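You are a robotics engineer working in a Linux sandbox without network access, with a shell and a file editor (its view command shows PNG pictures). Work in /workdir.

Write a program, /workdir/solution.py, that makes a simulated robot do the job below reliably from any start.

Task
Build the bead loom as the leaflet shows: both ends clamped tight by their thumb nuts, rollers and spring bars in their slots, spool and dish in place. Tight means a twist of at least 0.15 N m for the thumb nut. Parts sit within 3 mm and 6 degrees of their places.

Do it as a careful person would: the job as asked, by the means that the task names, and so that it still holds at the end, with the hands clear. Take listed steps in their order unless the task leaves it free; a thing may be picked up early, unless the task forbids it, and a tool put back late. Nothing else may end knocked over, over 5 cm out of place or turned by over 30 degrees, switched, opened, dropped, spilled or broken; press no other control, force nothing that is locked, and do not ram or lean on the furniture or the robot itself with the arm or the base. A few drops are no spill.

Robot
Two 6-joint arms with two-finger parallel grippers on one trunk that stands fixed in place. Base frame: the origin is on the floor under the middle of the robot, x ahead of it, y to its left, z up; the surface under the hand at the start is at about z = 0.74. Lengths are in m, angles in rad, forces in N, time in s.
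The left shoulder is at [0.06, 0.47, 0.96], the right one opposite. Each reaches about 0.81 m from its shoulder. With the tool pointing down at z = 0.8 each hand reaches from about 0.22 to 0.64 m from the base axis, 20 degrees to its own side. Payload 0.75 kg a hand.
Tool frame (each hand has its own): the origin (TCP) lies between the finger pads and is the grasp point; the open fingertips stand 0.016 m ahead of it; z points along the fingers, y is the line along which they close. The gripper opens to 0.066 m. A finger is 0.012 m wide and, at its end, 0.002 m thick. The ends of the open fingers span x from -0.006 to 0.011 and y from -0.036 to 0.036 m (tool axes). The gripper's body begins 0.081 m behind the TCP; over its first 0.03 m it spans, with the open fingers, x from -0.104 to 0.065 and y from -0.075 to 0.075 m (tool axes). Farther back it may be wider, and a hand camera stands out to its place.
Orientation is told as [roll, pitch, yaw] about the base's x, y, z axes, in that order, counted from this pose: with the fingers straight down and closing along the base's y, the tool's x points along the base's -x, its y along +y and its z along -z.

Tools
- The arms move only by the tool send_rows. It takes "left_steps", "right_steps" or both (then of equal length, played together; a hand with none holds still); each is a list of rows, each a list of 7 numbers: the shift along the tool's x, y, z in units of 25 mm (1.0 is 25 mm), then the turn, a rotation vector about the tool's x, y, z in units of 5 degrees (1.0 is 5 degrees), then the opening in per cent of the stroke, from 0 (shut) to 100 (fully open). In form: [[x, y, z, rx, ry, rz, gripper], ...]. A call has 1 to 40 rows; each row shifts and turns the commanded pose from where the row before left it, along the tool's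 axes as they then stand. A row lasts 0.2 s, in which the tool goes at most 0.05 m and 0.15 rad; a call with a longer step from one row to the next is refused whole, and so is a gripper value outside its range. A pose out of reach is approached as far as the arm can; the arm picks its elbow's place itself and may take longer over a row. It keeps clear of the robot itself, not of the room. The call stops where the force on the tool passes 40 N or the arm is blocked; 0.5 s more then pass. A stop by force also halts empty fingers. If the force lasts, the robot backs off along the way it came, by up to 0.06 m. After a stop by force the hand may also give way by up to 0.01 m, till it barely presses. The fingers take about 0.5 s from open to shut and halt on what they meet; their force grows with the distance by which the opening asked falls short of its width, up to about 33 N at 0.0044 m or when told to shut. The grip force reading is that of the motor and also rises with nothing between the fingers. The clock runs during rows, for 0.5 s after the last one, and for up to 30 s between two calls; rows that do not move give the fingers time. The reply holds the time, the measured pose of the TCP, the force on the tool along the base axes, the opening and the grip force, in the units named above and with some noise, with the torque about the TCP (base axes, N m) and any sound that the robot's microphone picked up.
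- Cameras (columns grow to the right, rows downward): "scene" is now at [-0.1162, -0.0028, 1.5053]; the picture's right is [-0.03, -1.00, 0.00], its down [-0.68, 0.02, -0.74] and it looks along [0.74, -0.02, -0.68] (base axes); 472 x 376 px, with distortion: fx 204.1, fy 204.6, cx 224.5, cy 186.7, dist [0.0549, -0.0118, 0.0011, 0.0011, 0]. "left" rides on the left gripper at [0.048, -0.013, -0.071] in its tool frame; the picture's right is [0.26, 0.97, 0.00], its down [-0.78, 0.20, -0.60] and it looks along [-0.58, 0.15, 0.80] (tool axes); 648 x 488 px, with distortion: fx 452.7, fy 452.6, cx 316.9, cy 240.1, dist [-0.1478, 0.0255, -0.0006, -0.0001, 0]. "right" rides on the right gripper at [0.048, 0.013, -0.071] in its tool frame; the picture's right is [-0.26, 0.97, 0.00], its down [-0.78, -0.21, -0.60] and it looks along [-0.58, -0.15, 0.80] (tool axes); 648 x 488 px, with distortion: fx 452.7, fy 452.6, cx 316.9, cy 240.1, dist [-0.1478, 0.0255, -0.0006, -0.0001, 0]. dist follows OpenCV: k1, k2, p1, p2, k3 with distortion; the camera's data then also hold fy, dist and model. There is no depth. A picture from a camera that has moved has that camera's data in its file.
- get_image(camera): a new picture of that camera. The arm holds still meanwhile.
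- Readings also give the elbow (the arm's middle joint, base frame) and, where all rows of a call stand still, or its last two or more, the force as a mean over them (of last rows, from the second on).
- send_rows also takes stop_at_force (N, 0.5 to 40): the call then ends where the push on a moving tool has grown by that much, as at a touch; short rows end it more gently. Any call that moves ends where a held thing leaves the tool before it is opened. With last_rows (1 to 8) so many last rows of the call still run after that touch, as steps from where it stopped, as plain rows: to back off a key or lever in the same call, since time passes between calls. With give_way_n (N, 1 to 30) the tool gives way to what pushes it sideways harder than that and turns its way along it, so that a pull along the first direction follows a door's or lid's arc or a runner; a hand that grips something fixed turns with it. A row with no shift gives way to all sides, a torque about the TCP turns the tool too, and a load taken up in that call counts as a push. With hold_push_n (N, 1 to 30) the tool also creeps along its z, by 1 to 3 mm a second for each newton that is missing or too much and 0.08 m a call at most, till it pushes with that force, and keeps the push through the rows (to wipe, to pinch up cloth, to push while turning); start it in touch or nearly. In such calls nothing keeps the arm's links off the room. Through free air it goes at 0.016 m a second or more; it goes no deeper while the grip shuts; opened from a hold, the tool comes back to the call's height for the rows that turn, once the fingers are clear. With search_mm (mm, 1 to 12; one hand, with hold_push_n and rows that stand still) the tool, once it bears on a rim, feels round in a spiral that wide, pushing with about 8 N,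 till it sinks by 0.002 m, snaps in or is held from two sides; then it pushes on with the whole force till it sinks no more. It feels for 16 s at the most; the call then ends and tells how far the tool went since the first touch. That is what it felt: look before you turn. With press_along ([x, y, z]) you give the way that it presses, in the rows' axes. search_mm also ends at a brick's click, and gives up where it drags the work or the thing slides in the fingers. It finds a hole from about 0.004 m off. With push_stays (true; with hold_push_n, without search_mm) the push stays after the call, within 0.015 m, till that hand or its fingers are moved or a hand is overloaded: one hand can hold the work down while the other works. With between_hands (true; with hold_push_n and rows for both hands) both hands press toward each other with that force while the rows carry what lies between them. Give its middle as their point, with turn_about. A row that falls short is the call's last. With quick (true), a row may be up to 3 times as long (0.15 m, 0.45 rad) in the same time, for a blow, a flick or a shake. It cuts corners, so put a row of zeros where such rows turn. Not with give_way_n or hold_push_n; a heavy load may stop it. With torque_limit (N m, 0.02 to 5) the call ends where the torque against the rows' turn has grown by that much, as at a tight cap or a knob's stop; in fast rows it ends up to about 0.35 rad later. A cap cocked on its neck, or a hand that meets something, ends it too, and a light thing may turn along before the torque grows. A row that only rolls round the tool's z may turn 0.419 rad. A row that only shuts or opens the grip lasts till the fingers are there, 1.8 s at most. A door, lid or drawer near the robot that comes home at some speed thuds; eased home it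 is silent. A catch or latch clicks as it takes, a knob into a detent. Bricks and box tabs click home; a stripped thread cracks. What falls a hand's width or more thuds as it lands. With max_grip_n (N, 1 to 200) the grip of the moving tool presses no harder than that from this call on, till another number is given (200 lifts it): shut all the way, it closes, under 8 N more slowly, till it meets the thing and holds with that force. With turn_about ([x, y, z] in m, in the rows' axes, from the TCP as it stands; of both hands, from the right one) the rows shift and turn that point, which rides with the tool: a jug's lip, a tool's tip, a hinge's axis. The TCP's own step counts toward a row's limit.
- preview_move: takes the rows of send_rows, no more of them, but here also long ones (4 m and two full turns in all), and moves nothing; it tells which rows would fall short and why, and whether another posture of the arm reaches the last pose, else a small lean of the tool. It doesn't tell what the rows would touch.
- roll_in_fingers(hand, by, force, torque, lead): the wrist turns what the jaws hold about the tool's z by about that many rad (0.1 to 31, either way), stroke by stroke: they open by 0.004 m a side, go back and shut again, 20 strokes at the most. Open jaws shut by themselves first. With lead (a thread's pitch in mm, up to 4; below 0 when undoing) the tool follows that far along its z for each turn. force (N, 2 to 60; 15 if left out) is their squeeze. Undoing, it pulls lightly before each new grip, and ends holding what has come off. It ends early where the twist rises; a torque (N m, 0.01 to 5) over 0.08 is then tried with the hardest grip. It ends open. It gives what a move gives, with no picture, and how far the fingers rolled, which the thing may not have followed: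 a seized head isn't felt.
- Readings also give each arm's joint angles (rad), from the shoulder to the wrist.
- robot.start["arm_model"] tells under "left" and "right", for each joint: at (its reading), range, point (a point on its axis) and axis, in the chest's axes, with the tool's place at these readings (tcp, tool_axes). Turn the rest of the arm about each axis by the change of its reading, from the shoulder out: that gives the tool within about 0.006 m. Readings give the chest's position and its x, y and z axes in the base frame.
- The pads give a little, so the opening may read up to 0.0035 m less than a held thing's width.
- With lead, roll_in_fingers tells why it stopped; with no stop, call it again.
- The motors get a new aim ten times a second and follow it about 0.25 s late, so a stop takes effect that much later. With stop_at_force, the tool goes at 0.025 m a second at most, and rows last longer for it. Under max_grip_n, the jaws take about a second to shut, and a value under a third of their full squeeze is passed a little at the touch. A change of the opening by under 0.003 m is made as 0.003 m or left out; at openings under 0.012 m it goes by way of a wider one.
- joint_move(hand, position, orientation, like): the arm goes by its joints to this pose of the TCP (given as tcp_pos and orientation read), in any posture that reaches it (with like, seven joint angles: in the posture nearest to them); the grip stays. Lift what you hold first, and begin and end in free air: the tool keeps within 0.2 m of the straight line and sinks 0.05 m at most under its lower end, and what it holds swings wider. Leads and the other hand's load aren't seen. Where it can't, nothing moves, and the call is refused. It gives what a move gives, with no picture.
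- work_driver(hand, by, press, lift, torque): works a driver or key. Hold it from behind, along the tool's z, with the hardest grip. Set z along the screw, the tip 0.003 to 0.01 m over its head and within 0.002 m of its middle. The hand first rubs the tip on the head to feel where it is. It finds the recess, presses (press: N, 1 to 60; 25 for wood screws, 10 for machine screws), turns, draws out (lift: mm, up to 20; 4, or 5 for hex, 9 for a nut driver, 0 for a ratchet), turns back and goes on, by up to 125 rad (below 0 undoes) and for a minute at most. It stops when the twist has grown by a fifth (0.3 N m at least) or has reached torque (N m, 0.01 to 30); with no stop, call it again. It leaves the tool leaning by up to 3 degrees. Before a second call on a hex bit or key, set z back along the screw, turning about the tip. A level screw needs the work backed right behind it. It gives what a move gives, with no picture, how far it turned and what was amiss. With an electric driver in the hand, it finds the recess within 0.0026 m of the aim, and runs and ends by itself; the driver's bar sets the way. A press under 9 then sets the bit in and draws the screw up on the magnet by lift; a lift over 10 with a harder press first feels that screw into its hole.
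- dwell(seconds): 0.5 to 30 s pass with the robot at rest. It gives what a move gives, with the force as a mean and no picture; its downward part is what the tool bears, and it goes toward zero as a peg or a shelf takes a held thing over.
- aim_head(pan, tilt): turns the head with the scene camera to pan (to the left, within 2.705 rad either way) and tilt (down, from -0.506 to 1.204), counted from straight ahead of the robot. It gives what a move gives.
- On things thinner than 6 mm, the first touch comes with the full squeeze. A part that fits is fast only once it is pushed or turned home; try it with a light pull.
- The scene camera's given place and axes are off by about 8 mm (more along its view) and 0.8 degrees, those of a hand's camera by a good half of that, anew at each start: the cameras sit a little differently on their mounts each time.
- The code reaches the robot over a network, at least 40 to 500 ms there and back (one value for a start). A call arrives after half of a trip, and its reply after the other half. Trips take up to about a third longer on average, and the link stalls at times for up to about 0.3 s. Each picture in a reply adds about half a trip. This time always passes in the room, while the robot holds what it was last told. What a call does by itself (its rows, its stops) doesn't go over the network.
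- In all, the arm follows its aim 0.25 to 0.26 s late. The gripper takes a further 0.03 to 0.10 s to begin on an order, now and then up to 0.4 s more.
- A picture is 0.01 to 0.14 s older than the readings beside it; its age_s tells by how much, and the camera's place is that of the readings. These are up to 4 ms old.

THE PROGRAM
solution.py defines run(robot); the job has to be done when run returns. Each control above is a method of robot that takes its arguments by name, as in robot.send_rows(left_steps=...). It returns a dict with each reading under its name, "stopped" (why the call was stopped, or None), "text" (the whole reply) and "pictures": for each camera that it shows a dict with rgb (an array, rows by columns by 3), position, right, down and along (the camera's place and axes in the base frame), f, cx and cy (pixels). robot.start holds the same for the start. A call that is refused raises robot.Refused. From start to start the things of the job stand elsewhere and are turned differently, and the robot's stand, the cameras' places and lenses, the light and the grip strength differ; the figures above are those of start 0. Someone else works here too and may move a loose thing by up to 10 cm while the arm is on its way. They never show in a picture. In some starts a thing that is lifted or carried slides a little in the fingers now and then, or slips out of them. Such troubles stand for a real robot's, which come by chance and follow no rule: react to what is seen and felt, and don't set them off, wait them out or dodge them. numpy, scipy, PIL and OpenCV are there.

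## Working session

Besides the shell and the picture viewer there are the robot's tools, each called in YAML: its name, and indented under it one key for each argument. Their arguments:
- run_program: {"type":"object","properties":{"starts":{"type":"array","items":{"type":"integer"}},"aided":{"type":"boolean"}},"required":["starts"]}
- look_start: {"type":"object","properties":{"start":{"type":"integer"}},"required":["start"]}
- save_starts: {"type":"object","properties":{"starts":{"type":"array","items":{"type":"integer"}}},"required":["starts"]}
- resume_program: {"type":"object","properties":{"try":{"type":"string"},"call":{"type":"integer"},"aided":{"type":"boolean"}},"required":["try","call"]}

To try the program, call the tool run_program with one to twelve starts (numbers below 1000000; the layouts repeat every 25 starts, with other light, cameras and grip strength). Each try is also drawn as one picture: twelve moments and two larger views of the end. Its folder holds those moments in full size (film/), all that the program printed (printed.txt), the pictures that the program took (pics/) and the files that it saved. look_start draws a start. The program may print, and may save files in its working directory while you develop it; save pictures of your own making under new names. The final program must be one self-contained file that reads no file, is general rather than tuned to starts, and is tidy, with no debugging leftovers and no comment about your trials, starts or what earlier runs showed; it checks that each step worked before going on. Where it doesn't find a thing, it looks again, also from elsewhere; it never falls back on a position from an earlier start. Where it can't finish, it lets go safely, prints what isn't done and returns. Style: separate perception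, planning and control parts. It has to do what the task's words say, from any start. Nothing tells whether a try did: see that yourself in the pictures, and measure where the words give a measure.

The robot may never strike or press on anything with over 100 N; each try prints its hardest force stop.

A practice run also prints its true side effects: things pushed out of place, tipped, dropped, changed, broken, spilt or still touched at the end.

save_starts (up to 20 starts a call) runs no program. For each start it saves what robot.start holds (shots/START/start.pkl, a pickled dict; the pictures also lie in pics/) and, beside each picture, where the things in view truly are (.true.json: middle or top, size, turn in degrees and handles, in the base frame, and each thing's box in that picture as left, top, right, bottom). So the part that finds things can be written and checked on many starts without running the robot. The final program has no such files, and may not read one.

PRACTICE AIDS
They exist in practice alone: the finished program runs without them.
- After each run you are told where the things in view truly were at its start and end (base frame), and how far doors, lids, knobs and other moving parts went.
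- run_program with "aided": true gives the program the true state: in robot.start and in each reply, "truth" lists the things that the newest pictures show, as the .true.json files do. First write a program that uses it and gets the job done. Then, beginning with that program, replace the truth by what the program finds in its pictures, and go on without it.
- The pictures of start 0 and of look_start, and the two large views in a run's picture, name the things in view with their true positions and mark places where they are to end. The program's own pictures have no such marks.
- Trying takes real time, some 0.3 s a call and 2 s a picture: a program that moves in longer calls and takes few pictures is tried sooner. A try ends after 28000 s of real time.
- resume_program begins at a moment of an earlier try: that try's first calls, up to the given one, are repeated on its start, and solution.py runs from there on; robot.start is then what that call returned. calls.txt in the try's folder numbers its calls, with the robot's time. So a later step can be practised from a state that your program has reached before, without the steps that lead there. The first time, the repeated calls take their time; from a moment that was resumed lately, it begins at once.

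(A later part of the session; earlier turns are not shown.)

```bash
cd /workdir && cat src/3_perception.py | sed -n 330,600p
```

```text
        for sighting in sightings:
            arm, (x, y, yaw) = calibrations[sighting.hand], places[sighting.key]
            error = sighting.weight @ offset(level(x, y, sighting.height, yaw),
                                             arm.tool(sighting.joints) @ arm.mount @ sighting.seen)
            errors.append(error / (1 + error @ error / 40) ** 0.35)
        return np.concatenate(errors)

    start = [calibrations[hand].scaled for hand in HANDS]
    start += [np.r_[frame[:2, 3] / MM, yaw_of(frame) / DEG] for frame in keys.values()]
    solution = least_squares(misfits, np.concatenate(start), method="lm")
    return np.linalg.norm(misfits(solution.x)[2 * count:].reshape(-1, 6), axis=1)


def blobs(view, mask, height, least_area):
    """The middles, on a level plane, of the patches of a mask that cover at least that area."""
    mask = cv2.morphologyEx(mask.astype(np.uint8), cv2.MORPH_OPEN, np.ones((3, 3), np.uint8))
    _, labels, stats, _ = cv2.connectedComponentsWithStats(mask)
    found = []
    for label in np.flatnonzero(stats[1:, cv2.CC_STAT_AREA] > 40) + 1:
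        places = view.ground(np.argwhere(labels == label)[:, ::-1], height)
        ranges = np.linalg.norm(places - view.camera[:3, 3], axis=1)
        near = (ranges < 0.6) & (np.abs(places[:, 1]) < 0.62) & (places[:, 0] > 0.12)
        places, areas = places[near], (ranges[near] / view.focal) ** 2
        if areas.sum() > least_area:
            found.append((areas.sum(), np.average(places, 0, areas)))
    return [middle for _, middle in sorted(found, key=lambda blob: -blob[0])]


class Clutter:
    """A map of the table: where it was seen bare, and where something unknown stands on it."""

    CELL, ORIGIN, CELLS = 0.01, np.array([0.1, -0.7]), (100, 140)

    def __init__(self):
        grid = np.indices(self.CELLS).transpose(1, 2, 0) * self.CELL + self.ORIGIN
        self.points = np.dstack([grid, np.full(self.CELLS, TABLE)])
        self.bare, self.covered = np.zeros(self.CELLS, bool), np.zeros(self.CELLS, bool)
        self.distances = 0.66 - grid[..., 0]

    def learn(self, views, things):
        for view in views:
            unexplained = view.clear.copy()
            for thing in things:
                unexplained &= ~view.silhouette(thing.shape, thing.frame, 8)
            pixels = view.pixels(self.points)
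            seen = view.look_up(unexplained, pixels)
            table = view.look_up(cv2.blur(view.paint("table"), (5, 5)), pixels)
            self.bare |= seen & (table > 0.5)
            self.covered |= seen & (table < 0.1)
        unknown = cv2.morphologyEx((self.covered & ~self.bare).astype(np.uint8), cv2.MORPH_OPEN, np.ones((3, 3), np.uint8))
        unknown[self.points[..., 0] < 0.3] = 0
        outside, inside = (cv2.distanceTransform(mask, cv2.DIST_L2, 5) for mask in (1 - unknown, unknown))
        self.distances = np.minimum(outside - inside - 0.5, 30) * self.CELL

    def gap(self, points):
        """The distance from unknown things, which are taken to lean away like the leaflet."""
        index = np.clip(np.round((points[..., :2] - self.ORIGIN) / self.CELL), 0, np.subtract(self.CELLS, 1))
        return self.distances[index[..., 0].astype(int), index[..., 1].astype(int)] + 0.3 * (points[..., 2] - TABLE)


# The paint that shows each kind up, how high it lies, and the least area worth a fit.
SIGNS = {"board": ("walnut", 0.02, 8e-3), "rack": ("teal", 0.016, 1.5e-4), "end": ("beech", 0.02, 1.5e-3),
         "nut": ("brass", 0.01, 1.5e-4), "spool": ("yarn", 0.017, 1e-4), "dish": ("china", 0.014, 5e-4),
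         "roller": ("teal", 0.009, 2e-4), "bar": ("steel", 0.006, 1e-4)}
# The least merit of a fit that counts.
GOOD = {"board": 0.6, "loom": 0.45, "rack": 0.42, "end": 0.5, "nut": 0.5, "spool": 0.5, "dish": 0.5,
        "roller": 0.45, "bar": 0.45}
# The ways in which each kind can lie on the table.
RESTS = {"roller": [shift(0, 0, 9 * MM)], "bar": [shift(0, 0, 5.8 * MM)]}


class World:
    """What is known of the things, and how pictures update it."""

    def __init__(self):
        self.things, self.lost, self.seats, self.clutter = [], [], [], Clutter()

    def all(self, kind):
        return [thing for thing in self.things if thing.kind == kind]

    @property
    def board(self):
        return self.all("board")[0]

    def loose(self, kind):
        return [thing for thing in self.all(kind) if not thing.placed]

    def seated(self, kind):
        return [thing for thing in self.all(kind) if thing.placed]

    def open_seats(self, kind):
        hosts, taken = self.all("board") + self.seated("end"), [thing.seat for thing in self.things]
        return [seat for seat in self.seats if seat.kind == kind and seat.host in hosts and seat not in taken]

    def lose(self, thing):
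        thing.seat, thing.moves = None, thing.moves + 1
        self.lost.append([thing] + self.riders(thing))
        self.things = [other for other in self.things if other not in self.lost[-1]]

    def add(self, kind, frame, height=TABLE):
        for group in self.lost:
            if group[0].kind == kind:
                self.lost.remove(group)
                self.things += group
                self.move(group[0], frame)
                group[0].height = height
                return group[0]
        thing = Thing(kind, frame, height)
        self.things.append(thing)
        if kind in ("board", "end"):
            self.seats += seats_on(thing)
        return thing

    def riders(self, host):
        """The things that sit on this one, directly or not."""
        direct = [thing for thing in self.things if thing.seat and thing.seat.host is host]
        return direct + [rider for thing in direct for rider in self.riders(thing)]

    def move(self, thing, frame):
        """Moves a thing, and with it all that it is assembled with."""
        change = pose(turn(offset(thing.frame, frame)[3:]), frame[:3, 3]) @ shift(*-thing.frame[:3, 3])
        while thing.seat:
            thing = thing.seat.host
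        for moved in [thing] + self.riders(thing):
            moved.frame = change @ moved.frame

    def missing(self, kind):
        return PARTS.get(kind, 1) - len(self.all(kind))

    def mounted(self, host):
        return [end for end in sum(self.lost, self.things) if end.kind == "end" and end.seat and end.seat.host is host]

    def fitter(self, view, kind, thing=None, held=False):
        """Fits a thing past all the others; the board is fitted as one piece with its mounted ends."""
        ends = self.mounted(thing)
        shape = draw_loom(tuple(sorted(int(end.seat.local[0, 3] < 0) for end in ends))) if ends else SHAPES[kind]
        others = [(other.shape, other.frame) for other in self.things if other is not thing and other not in ends]
        return Fitter(view, shape, others, held)

    def good(self, kind, thing):
        return GOOD["loom" if self.mounted(thing) else kind]

    def track(self, view, thing, sideways=2 * MM, yaw=2 * DEG, slack=1.5):
        """Refits a resting thing near its last pose; True if it is seen there."""
        guess = resting(raised(levelled(thing), thing.height - thing.frame[2, 3]), sideways, yaw, slack)
        good = self.good(thing.kind, thing)
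        match = self.fitter(view, thing.kind, thing).match(guess, enough=good + 0.15)
        if match.merit < good:
            return False
        self.move(thing, match.frame)
        return True

    def track_held(self, view, thing, slack=1.0):
        """Refits a thing between the fingers; True if it is seen there."""
        guess = Guess(thing.frame, slack * np.array([1.5, 0.5, 1.5]) * MM, slack * np.array([1, 2.5, 1]) * DEG,
                      view.tool[:3, :3])
        match = self.fitter(view, thing.kind, thing, held=True).match(guess, enough=GOOD[thing.kind])
        if match.merit < GOOD[thing.kind] - 0.1:
            return False
        thing.frame = match.frame
        return True

    def fit_seat(self, view, seat, thing=None):
        """The pose of a part that is seen within 3 mm and 6 degrees of its seat, or else None."""
        rest = raised(seat.frame, 0 if thing and thing.tight else seat.floor / 2)
        guess = Guess(rest, (MM, MM, 4 * MM), (2 * DEG, 2 * DEG, 2 * DEG))
        match = self.fitter(view, seat.kind, thing).match(guess, tries=2, enough=GOOD[seat.kind] + 0.1)
        error = offset(rest, match.frame)
        near = np.linalg.norm(error[:3]) < 3 * MM + rest[2, 3] - seat.frame[2, 3] and np.linalg.norm(error[3:]) < 6 * DEG
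        return match.frame if near and match.merit > GOOD[seat.kind] else None

    def find_astray(self, views, thing):
        """Fits a part that lies askew near its seat, in one view after the other; True if it is seen."""
        rise = thing.seat.entry / 2
        guess = Guess(raised(thing.frame, rise), (8 * MM, 8 * MM, rise), 10 * DEG)
        fitters = [self.fitter(view, thing.kind, thing) for view in views]
        matches = [(fitter.match(guess, tries=6, enough=0.8), fitter) for fitter in fitters]
        matches = sorted((pair for pair in matches if pair[0].merit > GOOD[thing.kind]), key=lambda pair: -pair[0].merit)
        for first, fitter in matches[:1] + matches:
            match = fitter.refine(guess.frame if guess.fitted else first.frame, guess, (9, 6, 4, 3, 2))
            if match.merit > GOOD[thing.kind]:
                guess.narrow(match)
        if guess.fitted > 1:
            thing.seat, thing.frame, thing.height = None, guess.frame, guess.frame[2, 3]
        return not thing.seat

    def follow_nut(self, view, nut):
        """Refits the loom round the nut between the fingers. Gives the nut's height over its seat,
        or None if they aren't seen."""
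        loom = self.fitter(view, "board", self.board).match(resting(levelled(self.board), 4 * MM, 4 * DEG), enough=0.45)
        if loom.merit < 0.3:
            return None
        self.move(self.board, raised(loom.frame, TABLE - loom.frame[2, 3]))
        guess = Guess(raised(nut.frame, nut.seat.floor / 2), (2 * MM, 2 * MM, 2 * MM), 0.5 * DEG)
        match = self.fitter(view, "nut", nut, held=True).match(guess, enough=GOOD["nut"])
        if match.merit < GOOD["nut"] - 0.1:
            return None
        step = offset(nut.frame, match.frame)
        self.move(nut, shift(*step[:2], 0) @ nut.frame)
        return step[2]

    def discover(self, view, kind, slack=1.5):
        """Looks all over a view for things of a kind that lie on the table and aren't known yet."""
        paint, height, area = SIGNS[kind]
        mask = (view.paint(paint) > 0.5) & view.clear
        for thing in self.things:
            mask &= ~view.silhouette(thing.shape, thing.frame, 5)
        sought = next((group[0] for group in self.lost if group[0].kind == kind), None)
        shape, fitter, matches = SHAPES[kind], self.fitter(view, kind, sought), []
        yaw, sight = 0.01 if kind in ("nut", "spool", "dish") else np.pi, 0.35 if sought else 0.6
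        middles = [middle for middle in blobs(view, mask, TABLE + height, area) if on_table(view, shape, middle)]
        for middle, rest in itertools.product(middles[:5], RESTS.get(kind, [np.eye(4)])):
            frame = level(*(middle - carry(rest, shape.middle))[:2], TABLE) @ rest
            guess = resting(frame, min(0.4 * shape.radius, 0.04), yaw, slack)
            matches.append((fitter.match(guess, tries=3 if yaw < 1 else 6, enough=0.8), frame[2, 3]))
            if kind in ("board", "rack", "end"):
                about = resting(matches[-1][0].frame @ spin(np.pi * Z), 5 * MM, 3 * DEG, slack)
                matches.append((fitter.match(about, tries=0), frame[2, 3]))
        heading = sought.frame[:3, 0] if sought and kind != "end" else np.zeros(3)
        for match, height in sorted(matches, key=lambda entry: -entry[0].merit - 0.05 * heading @ entry[0].frame[:3, 0]):
            apart = all(distance(match.frame, other.frame) > shape.radius for other in self.all(kind))
            apart &= all(board.shape.gap(carry(inverse(board.frame), match.frame[:3, 3])) > MM for board in self.all("board"))
            if self.missing(kind) and apart and match.merit > self.good(kind, sought) and match.sight > sight:
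                self.add(kind, match.frame, height)

    def read_rack(self, view):
        """Finds the rods that lie in the rack's slots."""
        for rack, x in itertools.product(self.all("rack"), RACK_SLOTS):
            for kind, height in (("roller", 16 * MM), ("bar", 15 * MM)):
                frame = rack.frame @ level(x * MM, 0, height, np.pi / 2)
                taken = any(distance(frame, rod.frame) < 0.015 for rod in self.things if rod.kind in RODS)
                if self.missing(kind) and not taken:
                    match = self.fitter(view, kind).match(resting(frame, 1.5 * MM, 1.5 * DEG), tries=2, enough=0.6)
                    if match.merit > GOOD[kind] and match.paint > 0.3 and match.sight > 0.6:
                        rod = self.add(kind, match.frame, TABLE + height)
                        rod.seat = Seat(kind, rack, inverse(rack.frame) @ rod.frame, 12 * MM)

    def read_seats(self, view, kind):
        """Finds missing parts that sit in their seats after all."""
        for seat in self.open_seats(kind):
            if self.missing(kind):
                self.track(view, seat.host)
                if self.fit_seat(view, seat) is not None:
                    self.put(self.add(kind, seat.frame), seat)

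    def put(self, thing, seat):
        thing.frame, thing.height, thing.twists = seat.frame, seat.frame[2, 3], []
        thing.seat = seat if seat.host else None


def levelled(thing):
    """The pose of a resting thing, or of a seat, without the slight tilt that a fit leaves."""
    rotation = thing.frame[:3, :3]
    if thing.kind in RODS:
        slope = -np.arcsin(rotation[2, 0])
        return level(*thing.frame[:3, 3], yaw_of(thing.frame)) @ spin(slope * (abs(slope) > 4 * DEG) * Y)
    upmost = np.abs(rotation[2]).argmax()
    error = np.cross(rotation[:, upmost] * np.sign(rotation[2, upmost]), Z)
    return pose(turn(error) @ rotation, thing.frame[:3, 3]) if np.linalg.norm(error) < 4 * DEG else thing.frame


def on_table(view, shape, middle):
    """Whether bare table shows around a thing, as it doesn't around a drawing in the leaflet."""
    angles = np.arange(36) * 10 * DEG
    ring = middle * [1, 1, 0] + TABLE * Z
    pixels = view.pixels(ring + 1.2 * shape.radius * np.c_[np.cos(angles), np.sin(angles), 0 * angles])
    clear = view.look_up(view.clear, pixels)
    return clear.sum() > 5 and view.look_up(view.paint("table"), pixels[clear]).mean() > 0.2
```

```bash
cd /workdir && cat src/2_models.py
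```

```text
# ---------------------------------------------------------------------------------------------
# Models: drawings of the parts and of the gripper
# ---------------------------------------------------------------------------------------------

OUT, IN, UP, DOWN = (1, 0), (-1, 0), (0, 1), (0, -1)
RACK_SLOTS = (-57, -19, 19, 57)


class Shape:
    """Edges to match in pictures, convex solids that hide and collide, and their paint."""

    def __init__(self, spacing):
        self.spacing = spacing
        self.edges, self.limbs, self.corners, self.planes, self.paints = [], [], [], [], []

    def steps(self, length, least=1):
        count = max(least, round(abs(length) / self.spacing))
        return (np.arange(count) + 0.5) / count

    def edge(self, start, end, first, second):
        """A straight edge between two faces with these normals."""
        start, end = np.array(start, float), np.array(end, float)
        for share in self.steps(np.linalg.norm(end - start)):
            self.edges.append(np.r_[(start + share * (end - start)) * MM, unit(end - start), first, second])

    def ring(self, radius, height, first, second, centre=(0, 0)):
        """A round edge; the normals of its faces are given as (outward, upward)."""
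        for angle in 2 * np.pi * self.steps(2 * np.pi * radius, 12):
            out = np.array([np.cos(angle), np.sin(angle), 0])
            self.edges.append(np.r_[(np.r_[centre, height] + radius * out) * MM, np.cross(Z, out),
                                    first[0] * out + first[1] * Z, second[0] * out + second[1] * Z])

    def solid(self, paint, points):
        hull = ConvexHull(np.array(points, float) * MM)
        self.corners.append(hull.points[hull.vertices])
        self.planes.append(np.unique(hull.equations.round(6), axis=0))
        self.paints.append(paint)

    def box(self, paint, xs, ys, zs):
        self.solid(paint, list(itertools.product(xs, ys, zs)))

    def cylinder(self, paint, radius, low, high, centre=(0, 0), outline=1.0):
        """An upright cylinder; outline is the density of the samples on its sides."""
        self.solid(paint, [(centre[0] + radius * np.cos(a), centre[1] + radius * np.sin(a), z)
                           for a in np.arange(16) * np.pi / 8 for z in (low, high)])
        for share in self.steps(outline * (high - low)) if outline else ():
            self.limbs.append(np.r_[centre, low + share * (high - low), radius] * MM)

    def slab(self, paint, half_x, half_y, height, corner, lower_edges=True):
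        self.box(paint, (-half_x, half_x), (-half_y, half_y), (0, height - 1.2))
        for side in (1, -1):
            for z, normal in [(height, Z), (0, -Z)][:1 + lower_edges]:
                x, y = half_x - corner, half_y - corner
                self.edge((-x, side * half_y, z), (x, side * half_y, z), side * Y, normal)
                self.edge((side * half_x, -y, z), (side * half_x, y, z), side * X, normal)

    def cheeks(self, paint, posts, foot, inner, outer):
        """Two slotted walls. Each post is (left, right, top, height of the floor to its right)."""
        bevel, profile = 1.9, [(posts[0][0], foot)]
        pieces = []
        for (left, right, top, floor), following in zip(posts, posts[1:] + [None]):
            cap = [(left, top - bevel), (left + bevel, top), (right - bevel, top), (right, top - bevel)]
            profile += cap + [(right, floor)]
            pieces.append(cap + [(left, foot - 1), (right, foot - 1)])
            if following and following[0] > right:
                profile.append((following[0], floor))
                pieces.append(list(itertools.product((right, following[0]), (foot - 1, floor))))
        profile = np.array([p for p, before in zip(profile, [None] + profile) if p != before])
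        along = unit(np.diff(profile, axis=0))
        normals = np.c_[-along[:, 1], 0 * along[:, 0], along[:, 0]]
        for side in (1, -1):
            for y, facing in ((side * outer, side * Y), (side * inner, -side * Y)):
                for start, end, normal in zip(profile, profile[1:], normals):
                    self.edge((start[0], y, start[1]), (end[0], y, end[1]), normal, facing)
            for (x, z), first, second in zip(profile[1:], normals, normals[1:]):
                self.edge((x, side * outer, z), (x, side * inner, z), first, second)
            self.edge((posts[0][0], side * inner, foot), (posts[-1][1], side * inner, foot), -side * Y, -side * Y)
            for piece in pieces:
                self.solid(paint, [(x, side * y, z) for x, z in piece for y in (inner, outer)])

    def add(self, other, frame):
        """Takes in a finished upright drawing at this pose."""
        edges = other.edges.reshape(-1, 4, 3) @ frame[:3, :3].T
        edges[:, 0] += frame[:3, 3]
        self.edges += list(edges.reshape(-1, 12))
        self.limbs += list(np.c_[carry(frame, other.limbs[:, :3]), other.limbs[:, 3]])
        for paint, corners in zip(other.paints, other.corners):
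            self.solid(paint, carry(frame, corners) / MM)

    def finish(self, rotation=np.eye(3)):
        """Closes the drawing and turns it as a whole."""
        self.axis = rotation @ Z
        self.edges = (np.reshape(self.edges, (-1, 4, 3)) @ rotation.T).reshape(-1, 12)
        self.limbs = np.reshape(self.limbs, (-1, 4)) @ pose(rotation).T
        self.corners = [corners @ rotation.T for corners in self.corners]
        most = max(len(planes) for planes in self.planes)
        self.planes = np.array([np.resize(planes, (most, 4)) for planes in self.planes]) @ pose(rotation).T
        self.hull = np.vstack(self.corners)
        self.middle = (self.hull.min(0) + self.hull.max(0)) / 2
        self.radius = np.linalg.norm(self.hull - self.middle, axis=1).max()
        self.sample_skin()
        self.probes = np.vstack([self.hull, self.edges[::2, :3], self.skin[:120]])
        return self

    def sample_skin(self, count=400):
        triangles, paints = [], []
        for corners, paint in zip(self.corners, self.paints):
            faces = corners[ConvexHull(corners).simplices]
            triangles += list(faces)
            paints += [paint] * len(faces)
        triangles, chance = np.array(triangles), np.random.default_rng(0)
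        normals = np.cross(triangles[:, 1] - triangles[:, 0], triangles[:, 2] - triangles[:, 0])
        areas = np.linalg.norm(normals, axis=1)
        picks = chance.choice(len(areas), count, p=areas / areas.sum())
        points = (chance.dirichlet([1, 1, 1], count)[:, :, None] * triangles[picks]).sum(1)
        outside = self.gap(points) > -0.1 * MM
        self.skin, self.skin_normals = points[outside], unit(normals[picks][outside])
        self.skin_paints = np.array(paints)[picks][outside]

    def gap(self, points):
        """A lower bound on the distance of each point from the solids; negative inside."""
        return (np.tensordot(points, self.planes[..., :3], (-1, -1)) + self.planes[..., 3]).max(-1).min(-1)

    def hides(self, points, eye, grown=-0.2 * MM):
        near = np.tensordot(points, self.planes[..., :3], (-1, -1)) + self.planes[..., 3] - grown
        far = self.planes[..., :3] @ eye + self.planes[..., 3] - grown
        crossing = near / (near - far + 1e-15)
        enters = np.where((near > 0) & (far <= 0), crossing, 0).max(-1)
        leaves = np.where((near <= 0) & (far > 0), crossing, 1).min(-1)
        return ((enters < leaves) & ~((near > 0) & (far > 0)).any(-1)).any(-1)

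    def contour(self, eye):
        """Points and directions of the edges that can be seen from eye."""
        points, along, first, second = np.split(self.edges, 4, axis=1)
        sight = unit(eye - points)
        facing = np.maximum((sight * first).sum(1), (sight * second).sum(1)) > 0.02
        points, along = [points[facing]], [along[facing]]
        centres, radii = self.limbs[:, :3], self.limbs[:, 3:]
        across = np.cross(self.axis, eye - centres)
        cosine = radii / (np.linalg.norm(across, axis=1, keepdims=True) + 1e-9)
        across, sine = unit(across), np.sqrt(np.maximum(0, 1 - cosine ** 2))
        for side in (1, -1):
            rim = centres + radii * (cosine * np.cross(across, self.axis) + side * sine * across)
            points.append(rim[cosine[:, 0] < 1])
            along.append(np.tile(self.axis, (len(points[-1]), 1)))
        points, along = np.vstack(points), np.vstack(along)
        free = ~self.hides(points, eye)
        return points[free], along[free]


def draw_board():
    shape = Shape(5.0)
    shape.slab("walnut", 168, 60, 20, 8, lower_edges=False)
    pins = [((64, 0), 42.2, "brass"), ((-64, 0), 42.2, "brass"), ((124, 0), 28.9, "brass"),
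            ((-124, 0), 28.9, "brass"), ((0, 36), 46.2, "brass")]
    for centre, top, paint in pins:
        shape.cylinder(paint, 2.75, 20, top - 0.5, centre, outline=2)
        shape.ring(2.1, top, UP, UP, centre)
        shape.ring(2.75, 20, OUT, OUT, centre)
    shape.ring(25.3, 19, IN, IN, (0, -26))
    return shape.finish()


def draw_end():
    shape = Shape(3.0)
    shape.slab("beech", 56, 28.95, 9.5, 3)
    for x in (-38, 22):
        shape.ring(3.2, 8.5, IN, UP, (x, 0))
    posts = [(-1.75, 6.65, 62.7, 52.65), (13.5, 26, 62.7, 37.6), (26, 37.7, 39.5, 25.5), (46.6, 55.1, 39.5, 9.5)]
    shape.cheeks("beech", posts, 9.5, 21.15, 28.8)
    return shape.finish()


def draw_rack():
    shape = Shape(4.0)
    shape.slab("card", 78, 34, 6, 4, lower_edges=False)
    posts = []
    for x in RACK_SLOTS:
        posts += [(x - 19, x - 4.5, 24, 12), (x + 4.5, x + 19, 24, 22.1 if x < RACK_SLOTS[-1] else 6)]
    shape.cheeks("card", posts, 6, 21.05, 28.85)
    return shape.finish()


def draw_nut():
    shape = Shape(1.5)
    shape.cylinder("brass", 12.7, 5.6, 13.4)
    shape.cylinder("brass", 8, 0, 5.6, outline=0)
    shape.ring(12.35, 14, OUT, UP)
    shape.ring(12.7, 5.6, OUT, DOWN)
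    shape.ring(3.28, 14, IN, UP)
    shape.ring(3.28, 0, IN, DOWN)
    return shape.finish()


def draw_spool():
    shape = Shape(1.5)
    shape.cylinder("yarn", 13.4, 3, 31)
    for side in (1, -1):
        shape.cylinder("beech", 14, 17 + 14 * side, 17 + 16.3 * side)
        shape.ring(14, 17 + 16.3 * side, OUT, (0, side))
        shape.ring(14, 17 + 14.2 * side, OUT, OUT)
        shape.ring(13.5, 17 + 12.3 * side, OUT, OUT)
        shape.ring(3.3, 17 + 16.2 * side, IN, (0, side))
    return shape.finish()


def draw_dish():
    shape = Shape(2.5)
    shape.cylinder("china", 24.9, 0, 21.4)
    shape.ring(25, 21.4, OUT, UP)
    shape.ring(21.8, 22, IN, UP)
    shape.ring(24.9, 0.6, OUT, DOWN)
    return shape.finish()


def draw_rod(paint, body, shoulder, neck, knob, start, end):
    """A roller or a spring bar along x: radii of body, neck and knobs, and where they meet."""
    shape = Shape(1.5)
    shape.cylinder(paint, body, -shoulder, shoulder)
    for side in (1, -1):
        shape.cylinder(paint, neck, side * shoulder, side * start)
        shape.cylinder(paint, knob, side * start, side * end)
        shape.ring(body, side * shoulder, OUT, (0, side))
        shape.ring(knob, side * start, OUT, (0, -side))
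        shape.ring(knob, side * end, OUT, (0, side))
    return shape.finish(turn(np.pi / 2 * Y))


def finger_section(side, opening, depth):
    """The four corners of a finger at that depth behind its tip."""
    xs = (8.7 + 0.204 * depth, -1.1 - 0.363 * depth)
    ys = (0.102 * depth - 0.15, 2.15 + 0.426 * depth)
    return [np.array([x, side * (opening / 2 + y), 16 - depth]) for x in xs for y in ys]


@functools.lru_cache(None)
def draw_fingers(opening):
    """The fingers in the tool's frame."""
    shape = Shape(1.5)
    for side in (1, -1):
        section = functools.partial(finger_section, side, opening)
        shape.solid("black", section(0) + section(54))
        knuckle = [(x, side * (opening / 2 + y), z) for x in (-26, 27) for y in (7, 27) for z in (-50, -80)]
        shape.solid("black", section(54) + knuckle)
        shape.edge(section(0)[0], section(0)[2], -side * Y, -side * Y)
        shape.edge(section(0)[2], section(40)[2], -side * Y, -side * Y)
        shape.edge(section(0)[1], section(25)[1], X, X)
    return shape.finish()


def fingers(width):
    return draw_fingers(round(width / MM))


def draw_housing():
    shape = Shape(1.0)
    shape.box("black", (-32, 32), (-76, 76), (-125, -79))
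    shape.box("black", (30, 66), (-26, 26), (-100, -64))
    shape.box("black", (-105, -30), (-26, 26), (-160, -92))
    return shape.finish()


SHAPES = {"board": draw_board(), "end": draw_end(), "rack": draw_rack(), "nut": draw_nut(),
          "spool": draw_spool(), "dish": draw_dish(),
          "roller": draw_rod("teal", 8, 19.6, 4, 8.8, 30, 38.2),
          "bar": draw_rod("steel", 5.4, 19.1, 3, 5.6, 31.3, 33.9)}
HOUSING = draw_housing()
RODS = ("roller", "bar")
PARTS = {"end": 2, "nut": 2, "roller": 2, "bar": 2, "dish": 1, "spool": 1}
FULL_OPENING = 0.066


def end_place(side):
    """Where an end sits on the board, on side 0 or 1."""
    return spin(side * np.pi * Z) @ shift(102 * MM, 0, 20 * MM)


@functools.lru_cache(None)
def draw_loom(sides):
    """The board with its ends mounted on these sides."""
    shape = Shape(5.0)
    shape.add(SHAPES["board"], np.eye(4))
    for side in sides:
        shape.add(SHAPES["end"], end_place(side))
    return shape.finish()


class Thing:
    """A thing, resting with its origin at a known height; seat is set while it sits on another.
    A nut that has been spun down keeps the twists that its further strokes have met."""

    def __init__(self, kind, frame, height):
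        self.kind, self.shape, self.frame, self.height = kind, SHAPES[kind], frame, height
        self.seat, self.twists, self.moves = None, [], 0

    @property
    def tight(self):
        """The twist reads coarsely, and the less of it the fingers pass on, the more strokes it takes."""
        return len(self.twists) >= np.interp(np.median(self.twists or 0), (0.08, 0.11, 0.16, 0.25), (100, 30, 18, 6))

    @property
    def placed(self):
        return bool(self.seat) and self.seat.host.kind != "rack"

    @property
    def middle(self):
        return carry(self.frame, self.shape.middle)


class Seat:
    """A part's place on its host, or with no host on the table. A part that is lowered onto it meets
    its rim at the height entry, and comes to rest at the height floor."""

    def __init__(self, kind, host, frame, entry, floor=0.0):
        self.kind, self.host, self.local, self.entry, self.floor = kind, host, frame, entry, floor

    @property
    def frame(self):
        return self.host.frame @ self.local if self.host else self.local


def seats_on(host):
    """The places that a board or an end offers."""
    if host.kind == "end":
        return [Seat("roller", host, level(42.15 * MM, 0, 29.5 * MM, np.pi / 2), 17 * MM),
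                Seat("bar", host, level(10.1 * MM, 0, 55.65 * MM, np.pi / 2), 10 * MM)]
    seats = [Seat("dish", host, shift(0, -26 * MM, 13 * MM), 7 * MM),
             Seat("spool", host, shift(0, 36 * MM, 20 * MM), 26.2 * MM)]
    for side in (0, 1):
        seats += [Seat("end", host, end_place(side), 22.2 * MM),
                  Seat("nut", host, end_place(side) @ shift(-38 * MM, 0, 9.5 * MM), 12.7 * MM, 6 * MM)]
    return seats
```

```bash
cd /workdir && cat src/1_geometry.py src/5_control.py
```

```text
"""Builds the bead loom with two arms and their hand cameras.

The file has five parts: geometry, models of the things, perception, planning and control.
Poses are 4 x 4 matrices in metres; the drawings of the parts are in millimetres.
"""
import copy
import functools
import itertools

import cv2
import numpy as np
from scipy.optimize import least_squares
from scipy.spatial import ConvexHull
from scipy.spatial.transform import Rotation

# ---------------------------------------------------------------------------------------------
# Geometry
# ---------------------------------------------------------------------------------------------

MM = 1e-3
DEG = np.pi / 180
X, Y, Z = np.eye(3)
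HANDS = ("left", "right")
TABLE = 0.74
TOOL_DOWN = np.diag([-1.0, 1.0, -1.0])


def pose(rotation=None, place=(0, 0, 0)):
    result = np.eye(4)
    if rotation is not None:
        result[:3, :3] = rotation
    result[:3, 3] = place
    return result


def shift(x, y, z):
    return pose(None, (x, y, z))


def turn(vector):
    return cv2.Rodrigues(np.array(vector, float))[0]


def spin(vector):
    return pose(turn(vector))


def turn_vector(rotation):
    return Rotation.from_matrix(rotation[:3, :3]).as_rotvec()


def level(x, y, z, yaw=0.0):
    return pose(turn(yaw * Z), (x, y, z))


def inverse(frame):
    return pose(frame[:3, :3].T, -frame[:3, :3].T @ frame[:3, 3])


def carry(frame, points):
    return np.asarray(points, float) @ frame[:3, :3].T + frame[:3, 3]


def nudge(frame, step):
    """The frame shifted by step[:3] and turned about its own origin by step[3:], in outer axes."""
    return pose(turn(step[3:]) @ frame[:3, :3], frame[:3, 3] + step[:3])


def offset(start, end):
    """The step that nudges start onto end."""
    return np.r_[end[:3, 3] - start[:3, 3], turn_vector(end[:3, :3] @ start[:3, :3].T)]


def raised(frame, height):
    return shift(0, 0, height) @ frame


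def unit(vectors):
    return vectors / (np.linalg.norm(vectors, axis=-1, keepdims=True) + 1e-12)


def wrap(angle):
    return (angle + np.pi) % (2 * np.pi) - np.pi


def yaw_of(frame):
    return np.arctan2(frame[1, 0], frame[0, 0])


def distance(first, second):
    """Horizontal distance between two frames."""
    return np.linalg.norm(first[:2, 3] - second[:2, 3])


class Kinematics:
    """One arm: waist, shoulder, elbow, forearm roll, wrist pitch and wrist roll."""

    UPPER, FORE, WRIST = 0.3059, 0.3, 0.1997

    def __init__(self, hand):
        self.shoulder = np.array([0.06, 0.47 if hand == "left" else -0.47, 0.96])

    def chain(self, joints):
        """The tool's pose, and each joint's axis and place."""
        rotation, place = np.eye(3), self.shoulder
        axes, places = [], []
        lengths = (0, self.UPPER, self.FORE, 0, self.WRIST, 0)
        for angle, axis, length in zip(joints, (Z, Y, Y, Z, Y, Z), lengths):
            axes.append(rotation @ axis)
            places.append(place)
            rotation = rotation @ turn(angle * axis)
            place = place + length * rotation[:, 2]
        return pose(rotation, place), np.array(axes), np.array(places)

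    def forward(self, joints):
        return self.chain(joints)[0]

    def jacobian(self, joints, point=None):
        tool, axes, places = self.chain(joints)
        point = tool[:3, 3] if point is None else point
        return np.vstack([np.cross(axes, point - places).T, axes.T])

    def solve(self, tools):
        """Joint angles for one tool pose or many; the elbow is straight where they are out of reach."""
        along, side = tools[..., :3, 2], tools[..., :3, 1]
        wrist = tools[..., :3, 3] - self.WRIST * along - self.shoulder
        waist = np.arctan2(wrist[..., 1], wrist[..., 0])
        cosine = ((wrist ** 2).sum(-1) - self.UPPER ** 2 - self.FORE ** 2) / (2 * self.UPPER * self.FORE)
        elbow = np.arccos(np.clip(cosine, -1, 1))
        shoulder = (np.arctan2(np.hypot(wrist[..., 0], wrist[..., 1]), wrist[..., 2])
                    - np.arctan2(self.FORE * np.sin(elbow), self.UPPER + self.FORE * np.cos(elbow)))
        slope = shoulder + elbow
        across = np.stack([-np.sin(waist), np.cos(waist), 0 * waist], -1)
        forearm = np.stack([np.cos(waist) * np.sin(slope), np.sin(waist) * np.sin(slope), np.cos(slope)], -1)
        hinge = unit(np.cross(forearm, along))
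        twist = np.arctan2((np.cross(across, hinge) * forearm).sum(-1), (across * hinge).sum(-1))
        pitch = np.arccos(np.clip((forearm * along).sum(-1), -1, 1))
        roll = np.arctan2((np.cross(hinge, side) * along).sum(-1), (hinge * side).sum(-1))
        return np.stack([waist, shoulder, elbow, twist, pitch, roll], -1)


# ---------------------------------------------------------------------------------------------
# Control: one soft arm with its gripper and camera
# ---------------------------------------------------------------------------------------------

class Arm:
    """Moves by joint angles, aiming ahead of them by the sag and friction that it keeps learning."""

    REVERSAL = np.array([1.5, 4, 4, 1.5, 1.5, 1.5]) * 1e-3

    def __init__(self, robot, hand):
        self.robot, self.hand, self.kinematics = robot, hand, Kinematics(hand)
        self.side = np.sign(self.kinematics.shoulder[1])
        self.opening, self.held, self.hold = FULL_OPENING, None, None
        self.read(robot.start)
        self.view = View(robot.start["pictures"][hand])
        self.told_mount = inverse(self.kinematics.forward(self.joints)) @ self.view.told
        self.calibration = Calibration(hand, self.told_mount)
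        self.tints, self.mounts = [], []
        self.heading, self.driven = np.ones(6), np.zeros(6, bool)
        self.biases = {way: np.zeros(6) for way in (1, -1)}
        self.aim = self.sent = self.joints

    @property
    def tool(self):
        return self.calibration.tool(self.joints)

    def read(self, reply):
        self.reply, self.width = reply, reply[f"{self.hand}_gripper_width"]
        rotation = Rotation.from_euler("xyz", reply[f"{self.hand}_orientation"]).as_matrix() @ TOOL_DOWN
        self.joints = self.kinematics.solve(pose(rotation, reply[f"{self.hand}_tcp_pos"]))
        if self.held:
            self.held.frame = self.tool @ self.hold

    def look(self):
        view = self.view = View(self.robot.get_image(camera=self.hand)["pictures"][self.hand])
        view.hand, view.joints = self.hand, self.kinematics.solve(view.told @ inverse(self.told_mount))
        if len(self.mounts) < 3 and self.width > FULL_OPENING - MM:
            mount = find_mount(view, self.told_mount)
            if mount is not None:
                self.mounts.append(offset(self.told_mount, mount))
                self.calibration.remount(nudge(self.told_mount, np.median(self.mounts, 0)))
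        view.place(self.calibration, fingers(self.width))
        if len(self.tints) < 7:
            self.tints.append(view.table_tint())
        view.tint = np.median(self.tints, 0)
        return view

    def lead(self, joints):
        """How far the aim has to be ahead of the joints for them to get there."""
        reach = Kinematics.UPPER * np.sin(joints[1]) + Kinematics.FORE * np.sin(joints[1] + joints[2])
        sag, friction = np.array([0, -36 * reach, -9, 0, 0, 0]), np.array([2.8, 4.5 + 18 * reach, 6, 2.8, 2.8, 2.8])
        learnt = sum((1 + way * self.heading) / 2 * bias for way, bias in self.biases.items())
        return (sag + self.heading * friction) * 1e-3 + learnt

    def learn(self, goal, gain=0.5):
        error = np.clip(goal - self.joints, -0.015, 0.015)
        for way, bias in self.biases.items():
            bias[:] = np.clip(bias + gain * error * (self.heading != -way) * self.driven, -0.03, 0.03)

    def row(self, step=np.eye(4)):
        return np.r_[step[:3, 3] / 0.025, turn_vector(step) / (5 * DEG), 100 * self.opening / FULL_OPENING].tolist()

    def rows_to(self, aims, pace, pivot=(0, 0, 0)):
        """Evenly paced rows along these aims, for a pivot that rides with the tool."""
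        aims = np.vstack([self.sent, aims])
        poses = [self.kinematics.forward(aim) @ shift(*pivot) for aim in aims]
        steps = np.array([offset(*pair) for pair in zip(poses, poses[1:])])
        lengths = np.max([np.linalg.norm(steps[:, :3], axis=1) / pace, np.linalg.norm(steps[:, 3:], axis=1) / 0.12,
                          np.abs(np.diff(aims, axis=0)).max(1) / 0.14], 0)
        marks, rows, last = np.r_[0, np.cumsum(lengths + 1e-6)], [], poses[0]
        for mark in np.linspace(0, marks[-1], int(marks[-1]) + 2)[1:]:
            following = self.kinematics.forward([np.interp(mark, marks, column) for column in aims.T])
            rows.append(self.row(inverse(last) @ following @ shift(*pivot)))
            last = following @ shift(*pivot)
        self.sent = aims[-1]
        return rows

    def send(self, rows, **options):
        for first in range(0, len(rows), 40):
            self.read(self.robot.send_rows(**{f"{self.hand}_steps": rows[first:first + 40]}, **options))
            if self.reply["stopped"]:
                self.lose_track()
                raise Setback(f"the {self.hand} arm was stopped: {self.reply['stopped']}")

    def follow(self, legs, pace=0.03, gain=0.5):
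        """Goes along legs, each a list of postures, with a short rest between them."""
        rows, expected = [], self.joints
        for leg in legs:
            aims, self.driven = [], np.zeros(6, bool)
            for goal in leg:
                step = goal - expected
                driven = np.abs(step) > np.where(np.sign(step) == self.heading, 4e-4, self.REVERSAL)
                self.heading = np.where(driven, np.sign(step), self.heading)
                self.aim = np.where(driven, goal + self.lead(goal), self.aim)
                expected, self.driven = np.where(driven, goal, expected), self.driven | driven
                aims.append(self.aim)
            rows += self.rows_to(aims, pace) + [self.row()]
        self.send(rows[:-1])
        self.learn(legs[-1][-1], gain)

    def line(self, start, end):
        count = int(np.linalg.norm(offset(start, end) * [1, 1, 1, 0.2, 0.2, 0.2]) / 0.015) + 1
        postures = self.calibration.joints(np.array([between(start, end, share / count) for share in range(1, count + 1)]))
        return np.clip(postures, LOWEST - [0, 0, 0.25, 0.4, 0.15, 0.15], HIGHEST + [0, 0.014, 0.1, 0.4, 0.07, 0.15])

    def go(self, *tools, pace=0.02, gain=0.5):
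        """Takes the tool through these poses in straight lines."""
        self.follow([self.line(*pair) for pair in zip((self.tool,) + tools, tools)], pace, gain)

    def settle(self, tool, tolerance, tries=3):
        for _ in range(tries):
            self.go(tool, pace=0.012)
            if np.linalg.norm(offset(self.tool, tool) * [1, 1, 0.5, 0.05, 0.05, 0.05]) < tolerance:
                break

    def grip(self, opening):
        self.opening = opening
        self.send([self.row()], max_grip_n=200)

    def grips(self, kind):
        return -4.5 * MM < self.width - WIDTHS[kind] < 2 * MM

    def ratchet(self, tool, strokes, slowness, opening):
        """Turns what stands between the pads clockwise; gives the twist that the last stroke met.
        The strokes shake the joints loose, so the aim makes no allowance for their friction."""
        goal = self.calibration.joints(tool @ shift(*PADS) @ spin(SWING * Z) @ shift(*-PADS))
        self.heading, self.driven, self.opening = np.zeros(6), np.arange(6) < 5, opening
        self.aim = goal + self.lead(goal)
        rows = self.rows_to([self.aim], 0.012, PADS)
        for self.opening, angle, count in ((opening, -2 * SWING, 2), (0.0, 2 * SWING, 2 * slowness)) * strokes:
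            rows += [self.row()] + [self.row(spin(angle / count * Z))] * count + [self.row()]
        self.send(rows, max_grip_n=28, turn_about=PADS.tolist())
        self.learn(goal, 0.3)
        return self.reply[f"{self.hand}_moment"][2]

    def relax(self):
        """Takes the aim back to where the arm is, so that it presses on nothing."""
        self.heading = np.zeros(6)
        self.aim = self.joints + self.lead(self.joints)
        self.send(self.rows_to([self.aim], 0.012))

    def lose_track(self):
        """After a call that moved the aim by itself, takes it to be near the arm."""
        self.biases = {way: np.zeros(6) for way in (1, -1)}
        self.aim = self.sent = self.joints + self.lead(self.joints)

    def regain_track(self):
        """In free air, sets the aim outright."""
        self.lose_track()
        tool = self.kinematics.forward(self.aim)
        angles = Rotation.from_matrix(tool[:3, :3] @ TOOL_DOWN).as_euler("xyz")
        self.read(self.robot.joint_move(hand=self.hand, position=tool[:3, 3].tolist(), orientation=angles.tolist(),
                                        like=list(self.reply[f"{self.hand}_joint angles"])))
```

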